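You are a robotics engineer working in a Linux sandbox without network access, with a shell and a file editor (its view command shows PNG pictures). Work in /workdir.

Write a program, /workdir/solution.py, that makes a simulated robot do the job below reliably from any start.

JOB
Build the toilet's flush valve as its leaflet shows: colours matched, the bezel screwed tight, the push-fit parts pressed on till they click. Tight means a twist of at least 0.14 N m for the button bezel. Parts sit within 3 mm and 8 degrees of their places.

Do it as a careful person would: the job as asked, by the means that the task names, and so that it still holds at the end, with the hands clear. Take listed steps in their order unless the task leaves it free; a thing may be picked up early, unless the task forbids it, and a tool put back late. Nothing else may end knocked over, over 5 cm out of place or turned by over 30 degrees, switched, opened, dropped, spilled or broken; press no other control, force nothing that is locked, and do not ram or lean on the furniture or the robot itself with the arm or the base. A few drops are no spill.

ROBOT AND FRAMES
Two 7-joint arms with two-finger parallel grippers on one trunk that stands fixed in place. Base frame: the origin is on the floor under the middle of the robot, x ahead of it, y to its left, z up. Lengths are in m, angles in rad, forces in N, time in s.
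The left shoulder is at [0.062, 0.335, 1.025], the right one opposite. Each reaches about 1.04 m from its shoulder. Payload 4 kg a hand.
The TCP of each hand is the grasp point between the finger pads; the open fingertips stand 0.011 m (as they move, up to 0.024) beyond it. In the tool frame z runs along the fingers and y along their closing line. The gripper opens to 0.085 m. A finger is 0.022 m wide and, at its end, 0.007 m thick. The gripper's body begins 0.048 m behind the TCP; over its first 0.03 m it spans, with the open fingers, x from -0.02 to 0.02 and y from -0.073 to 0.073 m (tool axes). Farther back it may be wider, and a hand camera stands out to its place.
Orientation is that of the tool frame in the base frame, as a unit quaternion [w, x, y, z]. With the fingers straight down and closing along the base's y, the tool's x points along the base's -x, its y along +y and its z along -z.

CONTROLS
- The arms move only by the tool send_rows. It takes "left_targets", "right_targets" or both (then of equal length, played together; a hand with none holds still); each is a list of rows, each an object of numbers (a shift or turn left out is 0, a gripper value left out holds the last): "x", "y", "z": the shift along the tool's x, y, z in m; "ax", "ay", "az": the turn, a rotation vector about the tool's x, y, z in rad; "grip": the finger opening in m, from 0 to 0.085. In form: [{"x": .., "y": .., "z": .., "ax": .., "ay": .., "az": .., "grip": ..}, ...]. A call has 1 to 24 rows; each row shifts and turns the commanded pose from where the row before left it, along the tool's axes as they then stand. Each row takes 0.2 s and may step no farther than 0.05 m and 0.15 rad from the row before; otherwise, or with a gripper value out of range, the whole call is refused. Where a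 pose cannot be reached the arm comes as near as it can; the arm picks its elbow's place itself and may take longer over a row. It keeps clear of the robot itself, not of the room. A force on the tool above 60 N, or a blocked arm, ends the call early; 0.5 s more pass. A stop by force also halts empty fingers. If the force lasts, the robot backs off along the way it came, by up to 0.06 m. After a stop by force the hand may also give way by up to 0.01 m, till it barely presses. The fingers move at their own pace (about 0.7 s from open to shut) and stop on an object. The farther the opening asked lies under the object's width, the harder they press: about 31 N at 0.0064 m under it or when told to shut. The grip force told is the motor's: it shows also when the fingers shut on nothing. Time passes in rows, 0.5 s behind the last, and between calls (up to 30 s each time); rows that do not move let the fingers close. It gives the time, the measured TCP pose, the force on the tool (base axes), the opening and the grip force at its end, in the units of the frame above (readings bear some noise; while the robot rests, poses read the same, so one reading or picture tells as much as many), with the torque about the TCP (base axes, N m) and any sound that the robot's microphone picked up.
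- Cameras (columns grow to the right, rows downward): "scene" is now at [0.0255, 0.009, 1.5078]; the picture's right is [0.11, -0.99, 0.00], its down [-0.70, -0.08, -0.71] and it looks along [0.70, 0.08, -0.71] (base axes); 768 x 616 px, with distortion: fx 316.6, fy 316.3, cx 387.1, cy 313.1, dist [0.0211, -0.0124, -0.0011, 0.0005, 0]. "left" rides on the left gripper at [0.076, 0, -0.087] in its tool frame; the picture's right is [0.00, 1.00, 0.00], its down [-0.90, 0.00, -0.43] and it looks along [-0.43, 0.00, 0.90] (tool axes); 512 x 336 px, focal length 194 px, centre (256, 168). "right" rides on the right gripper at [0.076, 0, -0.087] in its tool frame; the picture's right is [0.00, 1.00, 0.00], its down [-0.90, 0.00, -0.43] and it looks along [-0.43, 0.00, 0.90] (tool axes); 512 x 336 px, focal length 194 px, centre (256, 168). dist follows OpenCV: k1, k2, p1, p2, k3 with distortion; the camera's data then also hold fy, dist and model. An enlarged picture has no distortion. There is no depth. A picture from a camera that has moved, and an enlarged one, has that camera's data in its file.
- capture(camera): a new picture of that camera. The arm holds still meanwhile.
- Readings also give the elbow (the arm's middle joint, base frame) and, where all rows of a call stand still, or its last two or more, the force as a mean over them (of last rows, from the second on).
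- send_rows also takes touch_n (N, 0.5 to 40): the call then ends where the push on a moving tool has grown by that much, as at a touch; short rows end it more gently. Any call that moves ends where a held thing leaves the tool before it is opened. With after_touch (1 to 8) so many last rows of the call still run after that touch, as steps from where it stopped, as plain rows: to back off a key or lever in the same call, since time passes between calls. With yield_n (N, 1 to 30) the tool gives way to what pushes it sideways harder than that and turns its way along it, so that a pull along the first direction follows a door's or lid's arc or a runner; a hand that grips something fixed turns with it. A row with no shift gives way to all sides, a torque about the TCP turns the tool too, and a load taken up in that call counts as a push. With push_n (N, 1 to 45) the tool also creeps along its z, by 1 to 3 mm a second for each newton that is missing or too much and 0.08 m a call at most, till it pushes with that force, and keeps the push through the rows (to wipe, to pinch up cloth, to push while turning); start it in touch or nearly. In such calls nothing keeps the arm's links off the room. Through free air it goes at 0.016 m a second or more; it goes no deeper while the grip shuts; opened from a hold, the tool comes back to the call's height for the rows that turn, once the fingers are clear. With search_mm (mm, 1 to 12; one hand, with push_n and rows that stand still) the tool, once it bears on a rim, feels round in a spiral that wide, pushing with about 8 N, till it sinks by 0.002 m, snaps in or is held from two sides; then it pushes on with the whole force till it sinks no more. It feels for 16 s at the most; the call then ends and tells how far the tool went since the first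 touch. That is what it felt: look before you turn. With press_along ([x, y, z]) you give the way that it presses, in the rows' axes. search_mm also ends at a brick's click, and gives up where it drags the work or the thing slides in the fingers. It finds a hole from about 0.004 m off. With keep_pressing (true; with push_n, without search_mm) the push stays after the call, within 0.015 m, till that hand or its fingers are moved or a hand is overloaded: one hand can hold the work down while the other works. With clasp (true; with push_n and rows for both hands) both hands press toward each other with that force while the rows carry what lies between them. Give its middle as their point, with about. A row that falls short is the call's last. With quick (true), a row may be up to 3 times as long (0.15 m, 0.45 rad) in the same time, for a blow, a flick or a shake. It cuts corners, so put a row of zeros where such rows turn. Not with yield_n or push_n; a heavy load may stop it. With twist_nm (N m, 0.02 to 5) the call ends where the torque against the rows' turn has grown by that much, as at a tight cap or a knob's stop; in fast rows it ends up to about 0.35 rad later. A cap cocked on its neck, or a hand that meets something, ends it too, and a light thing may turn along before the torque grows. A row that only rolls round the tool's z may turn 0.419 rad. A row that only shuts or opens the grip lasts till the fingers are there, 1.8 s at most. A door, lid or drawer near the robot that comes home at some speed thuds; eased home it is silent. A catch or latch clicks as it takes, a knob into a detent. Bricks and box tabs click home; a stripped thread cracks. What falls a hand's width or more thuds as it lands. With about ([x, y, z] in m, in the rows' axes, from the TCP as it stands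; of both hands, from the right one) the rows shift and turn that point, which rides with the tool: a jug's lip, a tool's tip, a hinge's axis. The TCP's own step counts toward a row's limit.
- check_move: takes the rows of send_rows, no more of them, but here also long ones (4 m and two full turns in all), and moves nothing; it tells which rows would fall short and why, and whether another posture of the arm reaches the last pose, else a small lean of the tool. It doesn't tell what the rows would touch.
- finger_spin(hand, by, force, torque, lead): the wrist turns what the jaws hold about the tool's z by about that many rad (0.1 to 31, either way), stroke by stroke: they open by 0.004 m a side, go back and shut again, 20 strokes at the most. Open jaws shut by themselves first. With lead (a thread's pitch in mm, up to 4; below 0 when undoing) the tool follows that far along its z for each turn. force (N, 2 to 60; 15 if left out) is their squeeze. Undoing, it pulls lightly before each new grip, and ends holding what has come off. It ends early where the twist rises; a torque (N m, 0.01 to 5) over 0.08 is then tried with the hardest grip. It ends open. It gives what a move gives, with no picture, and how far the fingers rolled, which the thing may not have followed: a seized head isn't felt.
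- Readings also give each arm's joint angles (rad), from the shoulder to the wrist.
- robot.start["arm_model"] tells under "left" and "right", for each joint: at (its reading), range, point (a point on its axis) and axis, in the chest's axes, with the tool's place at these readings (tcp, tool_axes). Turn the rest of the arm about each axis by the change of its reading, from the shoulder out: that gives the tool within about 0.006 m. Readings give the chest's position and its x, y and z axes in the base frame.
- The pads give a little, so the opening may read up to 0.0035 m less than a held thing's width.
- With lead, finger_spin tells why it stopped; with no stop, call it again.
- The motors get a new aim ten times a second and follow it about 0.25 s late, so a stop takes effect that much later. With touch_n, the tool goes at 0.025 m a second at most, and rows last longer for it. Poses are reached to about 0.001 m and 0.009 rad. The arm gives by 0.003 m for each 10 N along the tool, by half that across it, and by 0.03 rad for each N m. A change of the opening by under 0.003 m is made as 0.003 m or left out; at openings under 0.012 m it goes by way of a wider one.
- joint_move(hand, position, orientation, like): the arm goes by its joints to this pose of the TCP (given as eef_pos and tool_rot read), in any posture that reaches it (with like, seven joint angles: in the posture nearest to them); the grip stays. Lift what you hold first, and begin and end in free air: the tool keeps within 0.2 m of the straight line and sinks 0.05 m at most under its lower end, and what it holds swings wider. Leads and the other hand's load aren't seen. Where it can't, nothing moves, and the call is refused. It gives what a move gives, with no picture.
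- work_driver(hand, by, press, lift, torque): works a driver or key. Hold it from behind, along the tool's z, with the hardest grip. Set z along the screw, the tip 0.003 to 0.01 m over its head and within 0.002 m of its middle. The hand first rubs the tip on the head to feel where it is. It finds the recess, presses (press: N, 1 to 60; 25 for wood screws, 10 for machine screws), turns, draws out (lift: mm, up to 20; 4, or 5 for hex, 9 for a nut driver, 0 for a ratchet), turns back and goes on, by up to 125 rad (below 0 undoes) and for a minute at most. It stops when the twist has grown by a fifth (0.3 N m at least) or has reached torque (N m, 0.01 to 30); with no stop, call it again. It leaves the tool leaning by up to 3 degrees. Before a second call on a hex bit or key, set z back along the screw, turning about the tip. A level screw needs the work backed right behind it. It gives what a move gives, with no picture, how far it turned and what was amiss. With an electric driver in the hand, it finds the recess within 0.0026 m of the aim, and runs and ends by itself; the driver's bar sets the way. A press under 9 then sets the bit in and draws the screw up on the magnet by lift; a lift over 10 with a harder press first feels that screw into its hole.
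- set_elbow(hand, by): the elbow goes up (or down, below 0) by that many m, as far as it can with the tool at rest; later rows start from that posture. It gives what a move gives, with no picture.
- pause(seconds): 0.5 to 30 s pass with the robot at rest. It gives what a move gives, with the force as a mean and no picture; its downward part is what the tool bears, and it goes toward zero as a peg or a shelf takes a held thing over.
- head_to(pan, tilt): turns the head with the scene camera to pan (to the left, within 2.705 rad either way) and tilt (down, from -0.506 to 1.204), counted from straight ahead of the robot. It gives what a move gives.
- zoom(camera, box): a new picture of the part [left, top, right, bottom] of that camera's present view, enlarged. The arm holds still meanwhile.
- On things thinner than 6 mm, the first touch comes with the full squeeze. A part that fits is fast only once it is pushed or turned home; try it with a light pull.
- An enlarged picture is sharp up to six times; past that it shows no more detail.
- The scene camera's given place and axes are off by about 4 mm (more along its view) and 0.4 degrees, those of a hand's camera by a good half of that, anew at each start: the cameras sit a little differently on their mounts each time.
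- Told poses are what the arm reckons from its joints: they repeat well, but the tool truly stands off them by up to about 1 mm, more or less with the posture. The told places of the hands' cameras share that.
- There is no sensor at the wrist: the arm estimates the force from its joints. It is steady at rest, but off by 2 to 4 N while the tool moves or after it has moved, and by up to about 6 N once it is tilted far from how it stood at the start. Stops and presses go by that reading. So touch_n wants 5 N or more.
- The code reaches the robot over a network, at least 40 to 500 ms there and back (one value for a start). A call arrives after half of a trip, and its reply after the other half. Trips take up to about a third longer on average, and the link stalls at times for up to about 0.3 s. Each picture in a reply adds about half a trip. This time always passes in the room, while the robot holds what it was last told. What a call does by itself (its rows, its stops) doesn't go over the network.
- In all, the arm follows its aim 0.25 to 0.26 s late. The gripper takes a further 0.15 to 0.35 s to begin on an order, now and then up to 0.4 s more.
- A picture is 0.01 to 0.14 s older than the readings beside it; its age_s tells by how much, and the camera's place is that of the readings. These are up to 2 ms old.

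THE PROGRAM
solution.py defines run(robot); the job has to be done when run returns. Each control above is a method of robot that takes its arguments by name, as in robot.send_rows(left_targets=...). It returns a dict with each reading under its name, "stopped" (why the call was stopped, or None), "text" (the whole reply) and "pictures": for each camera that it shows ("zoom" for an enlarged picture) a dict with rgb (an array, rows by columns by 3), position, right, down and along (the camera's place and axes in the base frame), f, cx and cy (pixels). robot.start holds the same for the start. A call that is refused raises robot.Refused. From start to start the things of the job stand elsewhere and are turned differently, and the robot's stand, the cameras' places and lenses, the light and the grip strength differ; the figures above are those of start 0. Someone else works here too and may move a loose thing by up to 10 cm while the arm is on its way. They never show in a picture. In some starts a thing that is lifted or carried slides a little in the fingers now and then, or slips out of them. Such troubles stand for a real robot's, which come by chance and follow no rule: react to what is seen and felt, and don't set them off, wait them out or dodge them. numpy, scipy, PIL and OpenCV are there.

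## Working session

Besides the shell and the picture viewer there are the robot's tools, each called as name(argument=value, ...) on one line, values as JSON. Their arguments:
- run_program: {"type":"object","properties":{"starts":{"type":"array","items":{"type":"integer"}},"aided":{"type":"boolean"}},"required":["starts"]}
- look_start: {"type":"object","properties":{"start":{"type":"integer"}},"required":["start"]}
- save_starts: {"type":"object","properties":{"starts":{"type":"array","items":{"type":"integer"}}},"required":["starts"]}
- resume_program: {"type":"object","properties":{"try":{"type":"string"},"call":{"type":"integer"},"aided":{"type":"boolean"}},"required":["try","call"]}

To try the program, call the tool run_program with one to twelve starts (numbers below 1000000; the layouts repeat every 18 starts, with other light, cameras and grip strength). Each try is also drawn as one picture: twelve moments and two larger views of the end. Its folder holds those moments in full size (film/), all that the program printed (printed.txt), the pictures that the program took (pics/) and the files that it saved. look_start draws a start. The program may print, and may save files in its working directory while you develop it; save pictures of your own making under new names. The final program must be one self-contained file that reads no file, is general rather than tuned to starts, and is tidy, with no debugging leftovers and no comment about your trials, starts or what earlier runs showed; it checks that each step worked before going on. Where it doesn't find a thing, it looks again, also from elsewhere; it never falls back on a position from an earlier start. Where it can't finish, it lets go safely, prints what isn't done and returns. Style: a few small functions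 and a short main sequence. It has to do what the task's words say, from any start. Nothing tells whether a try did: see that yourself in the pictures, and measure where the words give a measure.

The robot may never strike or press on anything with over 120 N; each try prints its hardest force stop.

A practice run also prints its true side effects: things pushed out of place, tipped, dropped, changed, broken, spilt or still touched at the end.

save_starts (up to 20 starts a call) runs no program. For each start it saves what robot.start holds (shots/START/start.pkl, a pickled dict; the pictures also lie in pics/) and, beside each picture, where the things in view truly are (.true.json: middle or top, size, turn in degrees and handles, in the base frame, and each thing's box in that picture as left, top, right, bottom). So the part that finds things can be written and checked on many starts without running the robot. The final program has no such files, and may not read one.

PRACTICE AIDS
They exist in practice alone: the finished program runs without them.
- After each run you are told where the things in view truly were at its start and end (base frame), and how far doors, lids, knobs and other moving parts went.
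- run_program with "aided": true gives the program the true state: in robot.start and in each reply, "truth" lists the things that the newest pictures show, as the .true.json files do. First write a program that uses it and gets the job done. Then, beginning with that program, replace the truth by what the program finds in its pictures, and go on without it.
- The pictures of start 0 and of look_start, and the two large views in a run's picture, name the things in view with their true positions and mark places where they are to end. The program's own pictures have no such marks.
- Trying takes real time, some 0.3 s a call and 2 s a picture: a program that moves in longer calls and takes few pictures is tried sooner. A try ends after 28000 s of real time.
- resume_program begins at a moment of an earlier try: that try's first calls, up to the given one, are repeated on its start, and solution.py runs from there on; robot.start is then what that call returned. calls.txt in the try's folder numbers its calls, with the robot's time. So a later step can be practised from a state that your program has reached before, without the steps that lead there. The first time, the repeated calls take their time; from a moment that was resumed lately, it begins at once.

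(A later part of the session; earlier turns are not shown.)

```bash
cd /workdir && ls dev dev/p runs && wc -l dev/p/*.py dev/debug.py && cat dev/p/00_head.py dev/p/10_shapes.py dev/p/15_tables.py
```

```text
dev:
base0.py
base1.py
cases.py
collect.py
collect2.py
collect3.py
debug.py
exp1.py
lib.py
m8.pkl
meas.py
mont.py
p
showp.py

dev/p:
00_head.py
10_shapes.py
15_tables.py
20_views.py
25_survey.py
27_find.py
30_hand.py
40_arm.py
50_terrain.py
60_bench.py
70_steps.py

runs:
002_start1
003_start0
004_start8
005_start1
006_start8
007_start8
008_start8
009_start8
010_start8
011_start8
012_start8
013_start8
014_start8
015_start8
016_start8
017_start8
018_start8
019_start8
020_start0
020_start15
020_start5
021_start24
021_start30
021_start34
021_start35
022_start0
022_start10
022_start16
022_start5
022_start6
022_start9
023_start0
023_start10
023_start14
023_start16
023_start5
023_start6
023_start9
   83 dev/p/00_head.py
  160 dev/p/10_shapes.py
   93 dev/p/15_tables.py
  201 dev/p/20_views.py
  100 dev/p/25_survey.py
   36 dev/p/27_find.py
   61 dev/p/30_hand.py
  165 dev/p/40_arm.py
  100 dev/p/50_terrain.py
  122 dev/p/60_bench.py
  225 dev/p/70_steps.py
   83 dev/debug.py
 1429 total
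"""Builds the toilet's flush valve on its jig, in the order of the leaflet.

Every part is a turned shape. It is found by matching its edges in the hand cameras' pictures,
taken with a grip that is planned clear of its surroundings, lined up on the jig by eye, pressed
home by force and then looked at again. Lengths are in m, except in the shape tables (mm).
"""
import itertools
import re
from dataclasses import dataclass
from functools import cache, cached_property
from operator import itemgetter

import cv2
import numpy as np
from scipy.spatial.transform import Rotation

MM = 0.001
MM_AND_DEGREES = np.repeat([MM, np.pi / 180], 3)
UP = np.array([0.0, 0.0, 1.0])
PLAY = 6 * MM  # how much wider than a part the fingers open
first = itemgetter(0)


class Trouble(Exception):
    """A step did not go as it should."""


# ------------------------------------------------------------------------------------ geometry

def frame(place=(0, 0, 0), axes=np.eye(3)):
    pose = np.eye(4)
    pose[:3, :3], pose[:3, 3] = axes, place
    return pose


def turn(vector):
    return Rotation.from_rotvec(vector).as_matrix()


def carry(pose, points):
    return np.asarray(points) @ pose[:3, :3].T + pose[:3, 3]


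def local(pose, points):
    return (np.asarray(points) - pose[:3, 3]) @ pose[:3, :3]


def shifted(pose, by):
    return frame(pose[:3, 3] + by, pose[:3, :3])


def raised(poses, by):
    return poses + np.multiply.outer(by, np.outer([0, 0, 1, 0], [0, 0, 0, 1]))


def turned(pose, vector, about):
    return frame(about - turn(vector) @ about, turn(vector)) @ pose


def unit(vectors):
    return vectors / (np.linalg.norm(vectors, axis=-1, keepdims=True) + 1e-12)


def wrap(angle):
    return (angle + np.pi) % (2 * np.pi) - np.pi


def heading(vector):
    return np.arctan2(vector[..., 1], vector[..., 0])


def tilt(pose):
    return np.arccos(np.clip(pose[2, 2], -1, 1))


def aim(yaw, lean, roll=0.0):
    """Tool axes: fingers down, camera side toward yaw, then leant so that the camera side rises."""
    return turn([0, 0, yaw]) @ turn([roll, 0, 0]) @ turn([0, -lean, 0]) @ np.diag([1.0, -1, -1])


def aim_angles(axes):
    yaw, roll, pitch = Rotation.from_matrix(axes @ np.diag([1.0, -1, -1])).as_euler("ZXY")
    return np.array([yaw, -pitch, roll])


# -------------------------------------------------------------------------------------- shapes

def ring(radius, height, angles):
    return np.stack(np.broadcast_arrays(radius * np.cos(angles), radius * np.sin(angles), height), -1)


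def round_angles(radius, gap, least=12):
    return np.linspace(0, 2 * np.pi, max(least, int(2 * np.pi * radius / gap)), endpoint=False)


class Turned:
    """A body of revolution; its profile runs anticlockwise in (radius, height)."""

    def __init__(self, colour, profile, at=(0, 0, 0)):
        self.colour = colour
        self.start = np.reshape(profile, (-1, 2)) * MM
        self.run = np.roll(self.start, -1, 0) - self.start
        self.normal = unit(self.run[:, ::-1] * [1, -1])
        self.at, self.skin = np.array(at) * MM, cache(self.skin)

    def edges(self, eye):
        """Points on its rims and silhouettes, with the edge's direction and the way out."""
        eye, found = eye - self.at, []
        for (r, z), run, normal, before in zip(self.start, self.run, self.normal, np.roll(self.normal, 1, 0)):
            if r > 0 and normal @ before < 0.95:
                angles = round_angles(r, 3.5 * MM, 20)
                found.append((ring(r, z, angles), ring(1, 0, angles + np.pi / 2),
                              ring(*unit(normal + before), angles)))
            if normal[0] > 0.3 and run[1] > 3 * MM:
                swing = (r + normal[1] / normal[0] * (z - eye[2])) / (np.hypot(*eye[:2]) + 1e-9)
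                count = int(run[1] / (3 * MM))
                share = (np.arange(count) + 0.5) / count
                for side in (-1, 1) if abs(swing) < 1 else ():
                    angles = np.full(count, heading(eye) + side * np.arccos(swing))
                    found.append((ring(r + share * run[0], z + share * run[1], angles),
                                  ring(*unit(run), angles), ring(*normal, angles)))
        points, along, out = map(np.concatenate, zip(*found))
        return points + self.at, along, out

    def skin(self, gap):
        """Points all over its surface, with the way out."""
        found = []
        for start, run, normal in zip(self.start, self.run, self.normal):
            count = int(np.linalg.norm(run) / gap) + 1
            for r, z in start + np.outer(np.arange(count) + 0.5, run) / count:
                if r > 0:
                    angles = round_angles(r, gap, 6)
                    found.append((ring(r, z, angles), ring(*normal, angles)))
        points, out = map(np.concatenate, zip(*found))
        return points + self.at, out

    def hides(self, points, eye):
        x, y, z = (points - self.at).T[:, :, None]
        ray = (eye - points).T[:, :, None]
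        (r, height), (widen, rise) = self.start.T, self.run.T
        t0, t1 = (height - z) / (ray[2] + 1e-9), rise / (ray[2] + 1e-9)
        x, y = x + t0 * ray[0], y + t0 * ray[1]
        a = t1 ** 2 * (ray[0] ** 2 + ray[1] ** 2) - widen ** 2 + 1e-18
        b = t1 * (x * ray[0] + y * ray[1]) - r * widen
        square = b * b - a * (x * x + y * y - r * r)
        share = (-b + np.sqrt(np.abs(square)) * np.array([-1, 1])[:, None, None]) / a
        return ((square > 0) & (share >= 0) & (share <= 1) & (t0 + share * t1 > 0)).any((0, 2))


class Block:
    """A box between two corners. It hides things and is in the way, but gives no edges to match."""

    def __init__(self, colour, low, high):
        self.colour, self.low, self.high = colour, np.array(low) * MM, np.array(high) * MM
        self.skin = cache(self.skin)

    def edges(self, eye):
        return np.zeros((3, 0, 3))

    def skin(self, gap):
        ticks = (np.linspace(low, high, int((high - low) / gap) + 2) for low, high in zip(self.low, self.high))
        points = np.reshape(np.meshgrid(*ticks), (3, -1)).T
        out = 1.0 * (points == self.high) - (points == self.low)
        return points[out.any(1)], unit(out[out.any(1)])

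    def holds(self, points):
        return ((points > self.low) & (points < self.high)).all(-1)

    def hides(self, points, eye):
        ray = eye - points + 1e-12
        one, other = (self.low - points) / ray, (self.high - points) / ray
        enter, leave = np.minimum(one, other).max(1), np.maximum(one, other).min(1)
        return (enter < leave) & (leave > 0) & (enter < 0.9)


class Rim(Block):
    """A thin wall that gives the edges of its top."""

    def edges(self, eye):
        points, out = self.skin(8 * MM)
        keep = (out[:, 2] > 0) & (np.count_nonzero(out, axis=1) == 2)
        return points[keep], unit(np.cross(UP, out[keep])), out[keep]


@dataclass
class Thing:
    """Shapes at a pose."""
    shapes: list
    pose: np.ndarray

    def at(self, pose):
        return Thing(self.shapes, pose)

    @cached_property
    def middle(self):
        return self.cloud(8 * MM).mean(0)

    def moved(self, move, axes):
        return self.at(shifted(turned(self.pose, axes @ move[3:], self.middle), axes @ move[:3]))

    def flipped(self):
        """The same thing, end over end."""
        length = local(self.pose, self.cloud())[:, 2].max()
        return self.at(self.pose @ frame(UP * length, turn([0, np.pi, 0])))

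    def apart(self, other):
        """How far this thing's middle or ends lie from the other's."""
        return np.linalg.norm(self.cloud(20 * MM) - other.cloud(20 * MM), axis=1).max()

    def hides(self, points, eye):
        points, eye = local(self.pose, points), local(self.pose, eye)
        return np.any([shape.hides(points, eye) for shape in self.shapes], 0)

    def shows(self, points, out, eye, screens):
        points = points + 0.3 * MM * out
        return ~np.any([thing.hides(points, eye) for thing in (self, *screens)], 0)

    def edges(self, eye, screens=()):
        found = [shape.edges(local(self.pose, eye)) for shape in self.shapes]
        points, along, out = (np.concatenate(each) @ self.pose[:3, :3].T for each in zip(*found))
        points += self.pose[:3, 3]
        seen = self.shows(points, out, eye, screens)
        return points[seen], along[seen]

    def patches(self, eye, gap, screens=()):
        """Visible surface points that face the eye, by colour."""
        found = {}
        for shape in self.shapes:
            if shape.colour:
                points, out = shape.skin(gap)
                points, out = carry(self.pose, points), out @ self.pose[:3, :3].T
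                facing = np.sum(out * unit(eye - points), 1) > 0.35
                points, out = points[facing], out[facing]
                found.setdefault(shape.colour, []).append(points[self.shows(points, out, eye, screens)])
        return {colour: np.concatenate(each) for colour, each in found.items() if sum(map(len, each))}

    def outlines(self, margin):
        """For each shape, points round it at that margin."""
        skins = (shape.skin(6 * MM) for shape in self.shapes)
        return [carry(self.pose, points + margin * out) for points, out in skins]

    def cloud(self, gap=4 * MM):
        return carry(self.pose, np.concatenate([shape.skin(gap)[0] for shape in self.shapes]))


def dot(colour, inner, outer, at):
    return Turned(colour, [inner, 0, outer, 0, outer, 0.01, inner, 0.01], at)


def tray(colour, *pegs):
    """A tray with pegs, each as (x, y, radius, top)."""
    return [Block(colour, (-96, -126, 0), (96, 126, 4)),
            *(Rim(None, (x, -130, 0), (x + 3.5, 130, 13.5)) for x in (-100, 96.5)),
            *(Rim(None, (-100, y, 0), (100, y + 3.5, 13.5)) for y in (-130, 126.5)),
            *(Turned(None, [0, 4, r, 4, r, top, 0, top], (x, y, 0)) for x, y, r, top in pegs)]


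def guide_rod(colour, y):
    return Turned(colour, [0, 30, 3, 30, 3, 88, 2.3, 88, 2.3, 96.7, 0, 97], (-70, y, 0))


def push_rod(colour):
    return [Turned(colour, [0, 0, 2, 0, 2.8, 0.8, 2.8, 28, 6, 28, 6, 38.8, 4.8, 40, 0, 40])]


def button(colour, r, mark):
    return [Turned(None, [0, 12, 6.3, 12, 6.3, 0, r, 0, r, 19, r - 1, 20, 0, 20]), dot(colour, 0, mark, (0, 0, 20))]


def float_body(colour, h):
    return [Turned(colour, [3.8, 1.2, 5, 0, 16, 0, 18, 2, 18, h - 2, 16, h, 5, h, 3.8, h - 1.2])]


JIG = [Turned("white", [0, 14, 40.1, 14, 40.1, 21.4, 36, 23, 36, 30.2, 24.8, 30.2, 24.8, 36.4, 22.9, 36.5, 22.9, 30, 5, 30,
                        5, 78.5, 3.5, 80, 0, 80]),
       Turned("white", [7.7, 14, 18, 14, 18, 29.7, 11, 30.2, 11, 45.4, 7.7, 46], (80, 0, 0)),
       guide_rod("blue", 28), guide_rod("green", -28),
       Block("white", (-88, -46, 14), (-52, 46, 30)), Block("white", (-52, -12, 14), (64, 12, 26)),
       Block("tan", (-115, -70, 0), (115, 70, 14))]
TRAYS = [tray("blue", (50, -85, 10.5, 24), (-50, -85, 12, 13)),
         tray("grey", (60, 90, 7.5, 22), (55, -30, 6.5, 28), (55, -90, 6.5, 28))]
SHAPES = {
    "washer": [Turned("red", [5.5, 1, 6.2, 0, 21, 0, 21, 4.5, 20.5, 5, 6.2, 5, 5.5, 4])],
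    "piston": [Turned("grey", [5.5, 0, 20.5, 0, 20.5, 3, 11.7, 3, 11.7, 82, 5.5, 82])],
    "cage": [Turned("white", [25.5, 0, 28.5, 0, 28.5, 100, 25.5, 100])],
    "head": [Turned("black", [0, 0, 24.4, 0, 25, 1, 25, 8, 28.5, 8, 28.5, 20, 24.5, 20, 24.5, 33, 23.5, 34, 0, 34]),
             dot("blue", 4.5, 8.5, (-11, 0, 34)), dot("green", 4.5, 8.5, (12.5, 0, 34))],
    "bezel": [Turned(None, [25, 0, 28.5, 0, 28.5, 17, 27.5, 18, 25, 18])],
    "blue rod": push_rod("blue"), "green rod": push_rod("green"),
    "large button": button("blue", 12.5, 5.6), "small button": button("green", 9, 4.1),
    "blue float": float_body("blue", 44), "green float": float_body("green", 30),
    "stop": [Turned("orange", [0, 9, 2.6, 9, 2.6, 0, 8, 0, 8, 12, 7, 13, 0, 13])],
    "tube": [Turned("white", [11.3, 0, 14, 0, 14, 95, 11.3, 95])],
    "funnel": [Turned("yellow", [8, 0, 11, 0, 11, 10, 15, 10, 21, 25, 21, 36, 18.4, 36, 18.4, 25, 8, 13])],
}
CAGE_WINDOWS = [Turned(None, [28, -0.3, 28.5, 0, 28, 0.3], (0, 0, edge)) for edge in (12, 37.5)]
GRIPS = {  # bands to hold a part by, the best first: bottom, top, width
    "washer": [(0, 5, 42)], "piston": [(30, 82, 23.4)], "cage": [(40, 100, 57)], "head": [(8, 20, 57)],
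    "bezel": [(0, 18, 57)], "blue rod": [(28, 39, 12), (12, 28, 5.6)], "green rod": [(28, 39, 12), (12, 28, 5.6)],
    "large button": [(0, 19, 25)], "small button": [(0, 19, 18)], "blue float": [(2, 42, 36)],
    "green float": [(2, 28, 36)], "stop": [(0, 12, 16)], "tube": [(0, 95, 28)], "funnel": [(25, 36, 42)],
}
EITHER_WAY_UP = {"washer", "blue float", "green float", "tube"}


@dataclass(frozen=True)
class Step:
    """A step of the leaflet (mm, N). The part meets what it goes onto at mouth over its seat."""
    part: str
    onto: str
    seat: tuple
    mouth: float
    slides: float = 0    # from this far over its seat it slides home by itself
    click: float = 0     # the most that a push fit is pressed with
    fingers: float = 0   # how far apart the fingers press on its top

    @property
    def name(self):
        return self.part if self.part != "stop" else f"stop of the {'blue' if self.seat[1] > 0 else 'green'} float"


STEPS = [Step("washer", "jig", (0, 0, 30), 50, slides=20),
         Step("piston", "jig", (0, 0, 35), 45, slides=10),
         Step("cage", "jig", (0, 0, 30), 6.5, click=40, fingers=46),
         Step("head", "cage", (0, 0, 92), 8, click=36),
         Step("bezel", "head", (0, 0, 26), 8),
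         Step("blue rod", "head", (-11, 0, 6), 28, slides=20),
         Step("green rod", "head", (12.5, 0, 6), 28, slides=20),
         Step("large button", "blue rod", (0, 0, 28), 12, click=18),
         Step("small button", "green rod", (0, 0, 28), 12, click=18),
         Step("blue float", "jig", (-70, 28, 30), 67, slides=50),
         Step("green float", "jig", (-70, -28, 30), 67, slides=50),
         Step("stop", "jig", (-70, 28, 88), 9, click=25),
         Step("stop", "jig", (-70, -28, 88), 9, click=25),
         Step("tube", "jig", (80, 0, 30), 16, click=32, fingers=20),
         Step("funnel", "tube", (0, 0, 85), 10, click=28, fingers=33)]
```

```bash
cd /workdir && cat dev/p/20_views.py dev/p/25_survey.py dev/p/27_find.py
```

```text
# ------------------------------------------------------------------------------------ pictures

HUES = {"red": (2, 14, 0.5), "orange": (24, 10, 0.7), "tan": (34, 9, 0.35), "yellow": (45, 10, 0.65),
        "green": (118, 40, 0.27), "blue": (225, 20, 0.35)}


def ramp(value, low, high):
    return np.clip((value - low) / (high - low), 0, 1)


def disc(radius):
    return cv2.getStructuringElement(cv2.MORPH_ELLIPSE, (int(2 * radius + 1),) * 2)


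def grain(slopes):
    """Each pixel's edge as a complex number: twice its normal's angle, of length 1 on a clear edge."""
    strength = cv2.dilate(np.sum(np.abs(slopes) ** 2, -1), np.ones((3, 3)))
    return (np.sum(slopes ** 2, -1) / (strength + 0.015 ** 2)).astype(np.complex64)[..., None].view(np.float32)


def grain_weights(directions):
    """Factors that make the grain of edges along these directions real and positive."""
    return -np.exp(-2j * heading(directions)).astype(np.complex64)


class View:
    """A hand camera's picture. Its mount is the camera's offset from its told place."""

    def __init__(self, picture, mount, hand):
        axes = Rotation.from_matrix(np.transpose([picture[k] for k in ("right", "down", "along")]))
        self.told, self.mount, self.hand = frame(picture["position"], axes.as_matrix()), mount, hand
        self.lens = np.array([[picture["f"], 0, picture["cx"] - 0.5], [0, picture["f"], picture["cy"] - 0.5],
                              [0, 0, 1]])
        rgb = cv2.GaussianBlur(picture["rgb"].astype(np.float32) / 255, (0, 0), 0.7)
        self.image, self.hsv = np.sqrt(rgb + 0.01), cv2.cvtColor(rgb + 0.01, cv2.COLOR_RGB2HSV)
        self.size = np.array(rgb.shape[1::-1])

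    @property
    def pose(self):
        return self.told @ self.mount

    @property
    def eye(self):
        return self.pose[:3, 3]

    def pixels(self, points):
        points = local(self.pose, points) @ self.lens.T
        return (points[..., :2] / np.maximum(points[..., 2:], 1e-3)).astype(np.float32)

    def holds(self, points, margin=3):
        pixels = self.pixels(points)
        return ((pixels > margin) & (pixels < self.size - margin)).all(-1)

    def sample(self, image, points):
        return cv2.remap(image, self.pixels(points), None, cv2.INTER_LINEAR, borderMode=cv2.BORDER_REPLICATE)

    def slopes(self):
        return [cv2.Sobel(self.image, cv2.CV_32F, *way, scale=0.125) for way in ((1, 0), (0, 1))]

    @cached_property
    def grain(self):
        across, down = self.slopes()
        return grain(across + 1j * down)

    def level_grain(self):
        """The grain as it lies on a level plane, in the base's axes."""
        across, down = self.slopes()
        u, v = np.meshgrid(*((np.arange(n) - c) / self.lens[0, 0] for n, c in zip(self.size, self.lens[:2, 2])))
        right, below, ahead = self.pose[0, :3] + 1j * self.pose[1, :3]
        return grain(across * (right - u * ahead)[..., None] + down * (below - v * ahead)[..., None])

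    def clear(self, screens):
        """1 where neither the hand nor one of the screens is in the picture."""
        mask = np.ones(self.size[::-1], np.float32)
        for thing in (self.hand, *screens):
            for points in thing.outlines(4 * MM):
                if local(self.pose, points)[:, 2].min() > 0.01:
                    cv2.fillConvexPoly(mask, cv2.convexHull(self.pixels(points).astype(int)), 0)
        return mask

    def colour(self, name):
        """How much each pixel looks like that colour, from 0 to 1."""
        hue, saturation, value = cv2.split(self.hsv)
        if name == "black":
            return ramp(value, 0.6, 0.35) * ramp(saturation * value, 0.16, 0.08)
        if name in ("white", "grey"):
            return ramp(saturation, 0.45, 0.3) * ramp(value, *((0.15, 0.4) if name == "white" else (0.05, 0.15)))
        middle, width, least = HUES[name]
        off = np.abs((hue - middle + 180) % 360 - 180)
        return ramp(off, width * 1.3, width * 0.7) * ramp(saturation, least - 0.1, least + 0.05)

    def ways(self, points, along):
        return grain_weights(self.pixels(points + MM * along) - self.pixels(points))

    def support(self, thing, moves, axes, blur, screens):
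        """How well the picture's edges agree with the thing's, for each of many small moves of it."""
        points, along = thing.edges(self.eye, (self.hand, *screens))
        keep = np.flatnonzero(self.holds(points))
        if not len(keep):
            return np.zeros(len(moves))
        points, along = (each[keep[::len(keep) // 250 + 1]] for each in (points, along))
        blur = max(blur * self.lens[0, 0] / local(self.pose, points)[:, 2].mean(), 0.3)
        moved = (points - thing.middle) @ turn(-moves[:, 3:] @ axes.T) + (thing.middle + moves[:, :3] @ axes.T)[:, None]
        found = self.sample(cv2.GaussianBlur(self.grain, (0, 0), blur), moved).view(np.complex64)[..., 0]
        return (found @ self.ways(points, along)).real

    def match(self, thing, reach, screens=()):
        """For each visible edge point: the way across the edge, how far off the picture has it, how clearly."""
        points, along = thing.edges(self.eye, (self.hand, *screens))
        across = np.cross(along, unit(points - self.eye))
        keep = self.holds(points) & (np.linalg.norm(across, axis=1) > 0.15)
        points, across = points[keep], unit(across[keep])
        if not len(points):
            return points, across, np.zeros(0), np.zeros(0)
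        pixel = local(self.pose, points)[:, 2] / self.lens[0, 0]
        along = np.cross(across, unit(points - self.eye))
        width = max(reach / pixel.mean(), 1.2)
        steps = np.arange(-np.ceil(2 * width) - 3, np.ceil(2 * width) + 4) / 2
        lines = points[:, None] + steps[:, None] * (across * pixel[:, None])[:, None]
        shades = sum(self.sample(self.image, lines + (k * along * pixel[:, None])[:, None]) for k in (-2, 0, 2)) / 3
        slope = np.linalg.norm(shades[:, 2:] - shades[:, :-2], axis=2)
        left, peak, right = slope[:, :-2], slope[:, 1:-1], slope[:, 2:]
        offsets = steps[2:-2] + np.clip((right - left) / (4 * (2 * peak - left - right) + 1e-9), -0.25, 0.25)
        clear = ((peak >= left) & (peak >= right)) * peak ** 2 / (peak ** 2 + 0.02 ** 2)
        found = self.sample(self.grain, lines[:, 2:-2]).view(np.complex64)[..., 0]
        clear *= np.exp(-(offsets / width) ** 2) * ramp(np.cos(np.angle(found * self.ways(points, along)[:, None])), 0, 0.9)
        best = np.arange(len(points)), clear.argmax(1)
        return points, across, offsets[best] * pixel, clear[best]


def search(thing, views, spans, axes=np.eye(3), screens=()):
    """Tries shifts (mm) and turns (degrees) of a thing up to spans; keeps the one that agrees best."""
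    cloud = thing.cloud(8 * MM) - thing.middle
    scale = np.array([1, 1, 1, *(np.linalg.norm(np.cross(cloud, axis), axis=1).max() for axis in axes.T)])
    spans = np.array(spans) * MM_AND_DEGREES * scale + 1e-9
    while spans.max() > 0.7 * MM:
        step = max(spans.max() / 12, 0.3 * MM)
        while np.prod(2 * (spans // step) + 1) > 2500:
            step *= 1.1
        moves = step * np.array(list(itertools.product(*(np.arange(-n, n + 1) for n in spans // step))))
        scores = sum(view.support(thing, moves / scale, axes, step / 2, screens) for view in views)
        best = np.argmax(scores * (1 - 0.1 * np.sum((moves / spans) ** 2, 1)))
        thing, spans = thing.moved(moves[best] / scale, axes), np.minimum(spans, min(2.2 * step, 0.6 * spans.max()))
    return thing


def locate(guess, views, spans, axes=np.eye(3), screens=()):
    """Searches a thing in the views, then fits it to its edges by least squares."""
    thing = guess = search(guess, views, spans, axes, screens)
    moved, slack = np.zeros(6), np.array(spans) * MM_AND_DEGREES / 3 + 1e-6
    for reach in np.array([1, 0.7, 0.5, 0.4, 0.3]) * MM:
        points, across, offsets, clear = map(np.concatenate, zip(*(v.match(thing, reach, screens) for v in views)))
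        rows = np.hstack([across @ axes, np.cross(points - thing.middle, across) @ axes])
        moved += slack * robust_step(rows * slack, offsets, clear, reach, moved / slack)
        thing = guess.moved(moved, axes)
    return thing


def calibrate(guess, views):
    """Fits a standing thing and, with it, the mount of the one camera that took the views."""
    slack = np.tile(MM_AND_DEGREES, 2) * [5, 5, 5, 0.05, 0.05, 3, 3, 3, 3, 0.35, 0.35, 0.35]
    moved, thing = np.zeros(12), guess
    for span, reach in (12, 2), (6, 1.3), (0, 1), (0, 0.7), (0, 0.5), (0, 0.4):
        found = []
        for view in views:
            seen, axes = search(thing, [view], [span, span, 0, 0, 0, span / 2]), view.pose[:3, :3]
            points, across, offsets, clear = view.match(seen, reach * MM)
            offsets += np.sum(across * (points - carry(thing.pose, local(seen.pose, points))), 1)
            rows = np.hstack([across, np.cross(points - thing.middle, across),
                              -across @ axes, -np.cross(points - view.eye, across) @ axes])
            found.append((rows * slack, offsets, clear))
        moved += slack * robust_step(*map(np.concatenate, zip(*found)), reach * MM, moved / slack)
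        thing, views[0].mount[:] = guess.moved(moved[:6], np.eye(3)), frame(moved[6:9], turn(moved[9:]))
    return thing


def robust_step(rows, offsets, clear, reach, moved):
    """Least squares that discounts stray matches and holds each unknown near zero."""
    step = np.zeros(rows.shape[1])
    for _ in range(3):
        weights = clear / (reach ** 2 + (2 * (offsets - rows @ step)) ** 2)
        step = np.linalg.solve((rows.T * weights) @ rows + np.eye(len(step)), (rows.T * weights) @ offsets - moved)
    return step


def likeness(thing, views, screens=()):
    """How well the views bear a thing out, from 0 to 1: by its edges of every direction, and by its colours."""
    clear, ways, colours = [], [], {}
    for view in views:
        points, across, _, found = view.match(thing, 0.4 * MM, screens)
        clear.extend(found)
        ways.extend(view.ways(points, across))
        for name, points in thing.patches(view.eye, 4 * MM, (view.hand, *screens)).items():
            points = points[view.holds(points)]
            if len(points):
                colours.setdefault(name, []).extend(view.sample(view.colour(name), points[None])[0])
    weights = np.maximum(np.outer(np.exp(2j * np.pi * np.arange(6) / 6), ways).real, 0) ** 2
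    edges = weights @ clear / (weights.sum(1) + 1)
    return (edges.mean() + edges.min()) / 2 * min([1, *(ramp(np.mean(each), -0.1, 0.5) for each in colours.values())])


# -------------------------------------------------------------------------------------- survey

class Survey:
    """Views laid over each other on level planes, where an edge adds up only at its true height."""
    CELL, RISE, LOW, SHAPE = 1.5 * MM, 3 * MM, np.array([0.36, -0.66]), (350, 890)

    def __init__(self, views, screens=()):
        self.views, self.masks = views, [view.clear(screens) for view in views]
        self.layer, self.plane = cache(self.layer), cache(self.plane)

    def layer(self, name):
        if name == "edges":
            return [cv2.GaussianBlur(view.level_grain(), (0, 0), 0.8) * 1.5 * mask[..., None]
                    for view, mask in zip(self.views, self.masks)]
        return [mask * view.colour(name) for view, mask in zip(self.views, self.masks)]

    def overlay(self, images, height):
        """The sum of one image for each view, on the plane at that height."""
        grid = np.array([[0, self.CELL, self.LOW[0]], [self.CELL, 0, self.LOW[1]], [0, 0, height], [0, 0, 1]])
        total = sum(cv2.warpPerspective(image, view.lens @ np.linalg.inv(view.pose)[:3] @ grid, self.SHAPE[::-1],
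                                        flags=cv2.INTER_LINEAR | cv2.WARP_INVERSE_MAP)
                    for view, image in zip(self.views, images))
        return (total.view(np.complex64) if total.ndim == 3 else total).ravel()

    def plane(self, name, level):
        if name is None:
            return self.overlay(self.masks, level * self.RISE) + 1
        return self.overlay(self.layer(name), level * self.RISE) / self.plane(None, level)

    def counter(self):
        """Roughly the counter's height: a little under the plane on which the most edges add up."""
        levels = np.arange(0.7 // self.RISE, 0.96 // self.RISE, 2)
        sharpness = np.array([np.sum(np.abs(self.plane("edges", level)) ** 4) for level in levels])
        return np.average(levels, weights=(sharpness / sharpness.max()) ** 8) * self.RISE - 6 * MM

    def foreign(self, things, floor):
        """Spots on the counter that lack the colour which it has round these things."""
        around = np.concatenate([points[::9] for thing in things for points in thing.outlines(15 * MM)])
        around[:, 2], odd = floor, []
        for view, mask in zip(self.views, self.masks):
            tint, seen = unit(view.image), view.holds(around) & (view.sample(mask, around[None])[0] > 0.5)
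            usual = np.median(view.sample(tint, around[None])[0, seen], 0) if seen.any() else tint
            odd.append(mask * ramp(np.linalg.norm(tint - usual, axis=2), 0.06, 0.12))
        solid = np.uint8(self.overlay(odd, floor) > 0.65 * self.overlay(self.masks, floor) + 0.3)
        return self.places(np.flatnonzero(cv2.morphologyEx(solid.reshape(self.SHAPE), cv2.MORPH_OPEN, disc(2))))

    def gather(self, name, points, weights, cells):
        """The mean of a layer at these points, for the points moved to each of the cells."""
        pick = slice(None, None, len(points) // (60 if name == "edges" else 12) + 1)
        steps = np.rint(points[pick] / [self.CELL, self.CELL, self.RISE]).astype(int)
        return sum(weight * self.plane(name, level).take(cells + i * self.SHAPE[1] + j, mode="wrap")
                   for (i, j, level), weight in zip(steps, weights[pick])).real / len(steps)

    def places(self, cells):
        i, j = np.divmod(cells, self.SHAPE[1])
        return np.stack([self.LOW[0] + i * self.CELL, self.LOW[1] + j * self.CELL, 0 * i], -1)

    def cells(self, taken):
        """The cells that no round shape of these things covers."""
        free = np.ones(self.SHAPE, np.uint8)
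        for thing in taken:
            for shape, points in zip(thing.shapes, thing.outlines(0)):
                if isinstance(shape, Turned):
                    outline = np.rint((points[:, 1::-1] - self.LOW[::-1]) / self.CELL).astype(int)
                    cv2.fillConvexPoly(free, cv2.convexHull(outline), 0)
        return np.flatnonzero(free)

    def sightings(self, thing, cells):
        """The two likeliest places, with scores, for a thing that is posed over the base's origin."""
        eye, scores = 9 * UP, np.ones(len(cells), np.float32)
        for name, points in sorted(thing.patches(eye, 4 * MM).items(), key=lambda item: len(item[1])):
            share = self.gather(name, points, np.ones(len(points), np.float32), cells)
            cells, scores = cells[share > 0.2], (scores * np.minimum(share + 0.4, 1))[share > 0.2]
        points, along = thing.edges(eye)
        scores, places = scores * self.gather("edges", points, grain_weights(along), cells), self.places(cells)
        for _ in range(2 if len(cells) else 0):
            best = scores.argmax()
            yield scores[best], thing.at(shifted(thing.pose, places[best]))
            scores[np.linalg.norm(places - places[best], axis=1) < 12 * MM] = -1

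    def best_views(self, thing, count=6):
        cloud = thing.cloud(8 * MM)
        views = [view for view in self.views if view.holds(cloud).mean() > 0.7]
        return sorted(views, key=lambda view: np.linalg.norm(view.eye - cloud.mean(0)))[:count]

    def find(self, guesses, spans, taken=()):
        """The best sighting of any of the guesses, fitted to the views, and its likeness."""
        cells, tried, found = self.cells(taken), [], [(0, None)]
        sightings = [sighting for guess in guesses for sighting in self.sightings(guess, cells)]
        for _, thing in sorted(sightings, key=lambda sighting: -sighting[0]):
            alike = [other for other in tried if np.linalg.norm(other.middle - thing.middle) < 15 * MM]
            if len(tried) < 7 and len(alike) < 3 and all(thing.apart(other) > 8 * MM for other in alike):
                views = self.best_views(thing)
                if len(views) > 1:
                    tried.append(thing)
                    thing = locate(thing, views, spans, screens=taken)
                    found.append((likeness(thing, views, taken), thing))
        return max(found, key=first)

    def find_standing(self, shapes, floor, yaws, rise):
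        guesses = [Thing(shapes, frame(UP * floor, turn(UP * yaw))) for yaw in np.radians(yaws)]
        likely, thing = self.find(guesses, [4, 4, rise, 0, 0, 4])
        if likely < 0.05:
            raise Trouble("the jig and the trays are not all to be seen")
        return thing

    def find_part(self, name, floor, taken):
        """Looks for a part upright first, then on its side or upside down. Gives its likeness and the part."""
        headings, spin, best = np.arange(0, 360, 10), 10 * (name == "head"), (0, None)
        upright = [(way, 0, rise) for way in (headings if spin else [0]) for rise in (1, 4, 8, 13, 18)]
        lying = [(way, 90, rise) for way in headings for rise in (2, 8, 15)]
        inverted = [(0, 180, rise) for rise in (1, 4, 8, 15)]
        askew = [(way, lean, 2) for way in headings for lean in (30, 60, 75, 105, 120)]
        for poses, turns, credit in (upright, [0, 0, spin], 1.15), (lying, [9, 9, 9], 1), \
                (inverted, [0, 0, 0], 0.9), (askew, [9, 9, 9], 0.9):
            guesses = [resting(SHAPES[name], turn(UP * np.radians(way)) @ turn([0, np.radians(lean), 0]),
                               floor + rise * MM) for way, lean, rise in poses]
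            likely, part = self.find(guesses, [3, 3, 4, *turns], taken)
            best = max(best, (likely * credit, part), key=first)
            if best[0] > 0.5:
                break
        return best

    def right_way_round(self, name, part):
        """Settles which end is the top, where the outline does not tell."""
        if name == "cage" and tilt(part.pose) > 1:
            views = self.best_views(part)
            return max(part, part.flipped(), key=lambda way: likeness(Thing(CAGE_WINDOWS, way.pose), views, [part]))
        return part.flipped() if name in EITHER_WAY_UP and part.pose[:3, 2] @ [-0.5, 0, 1] < 0 else part


def resting(shapes, axes, floor):
    thing = Thing(shapes, frame(axes=axes))
    return thing.at(shifted(thing.pose, UP * (floor - thing.cloud().min(0)[2]) - thing.middle * [1, 1, 0]))
```

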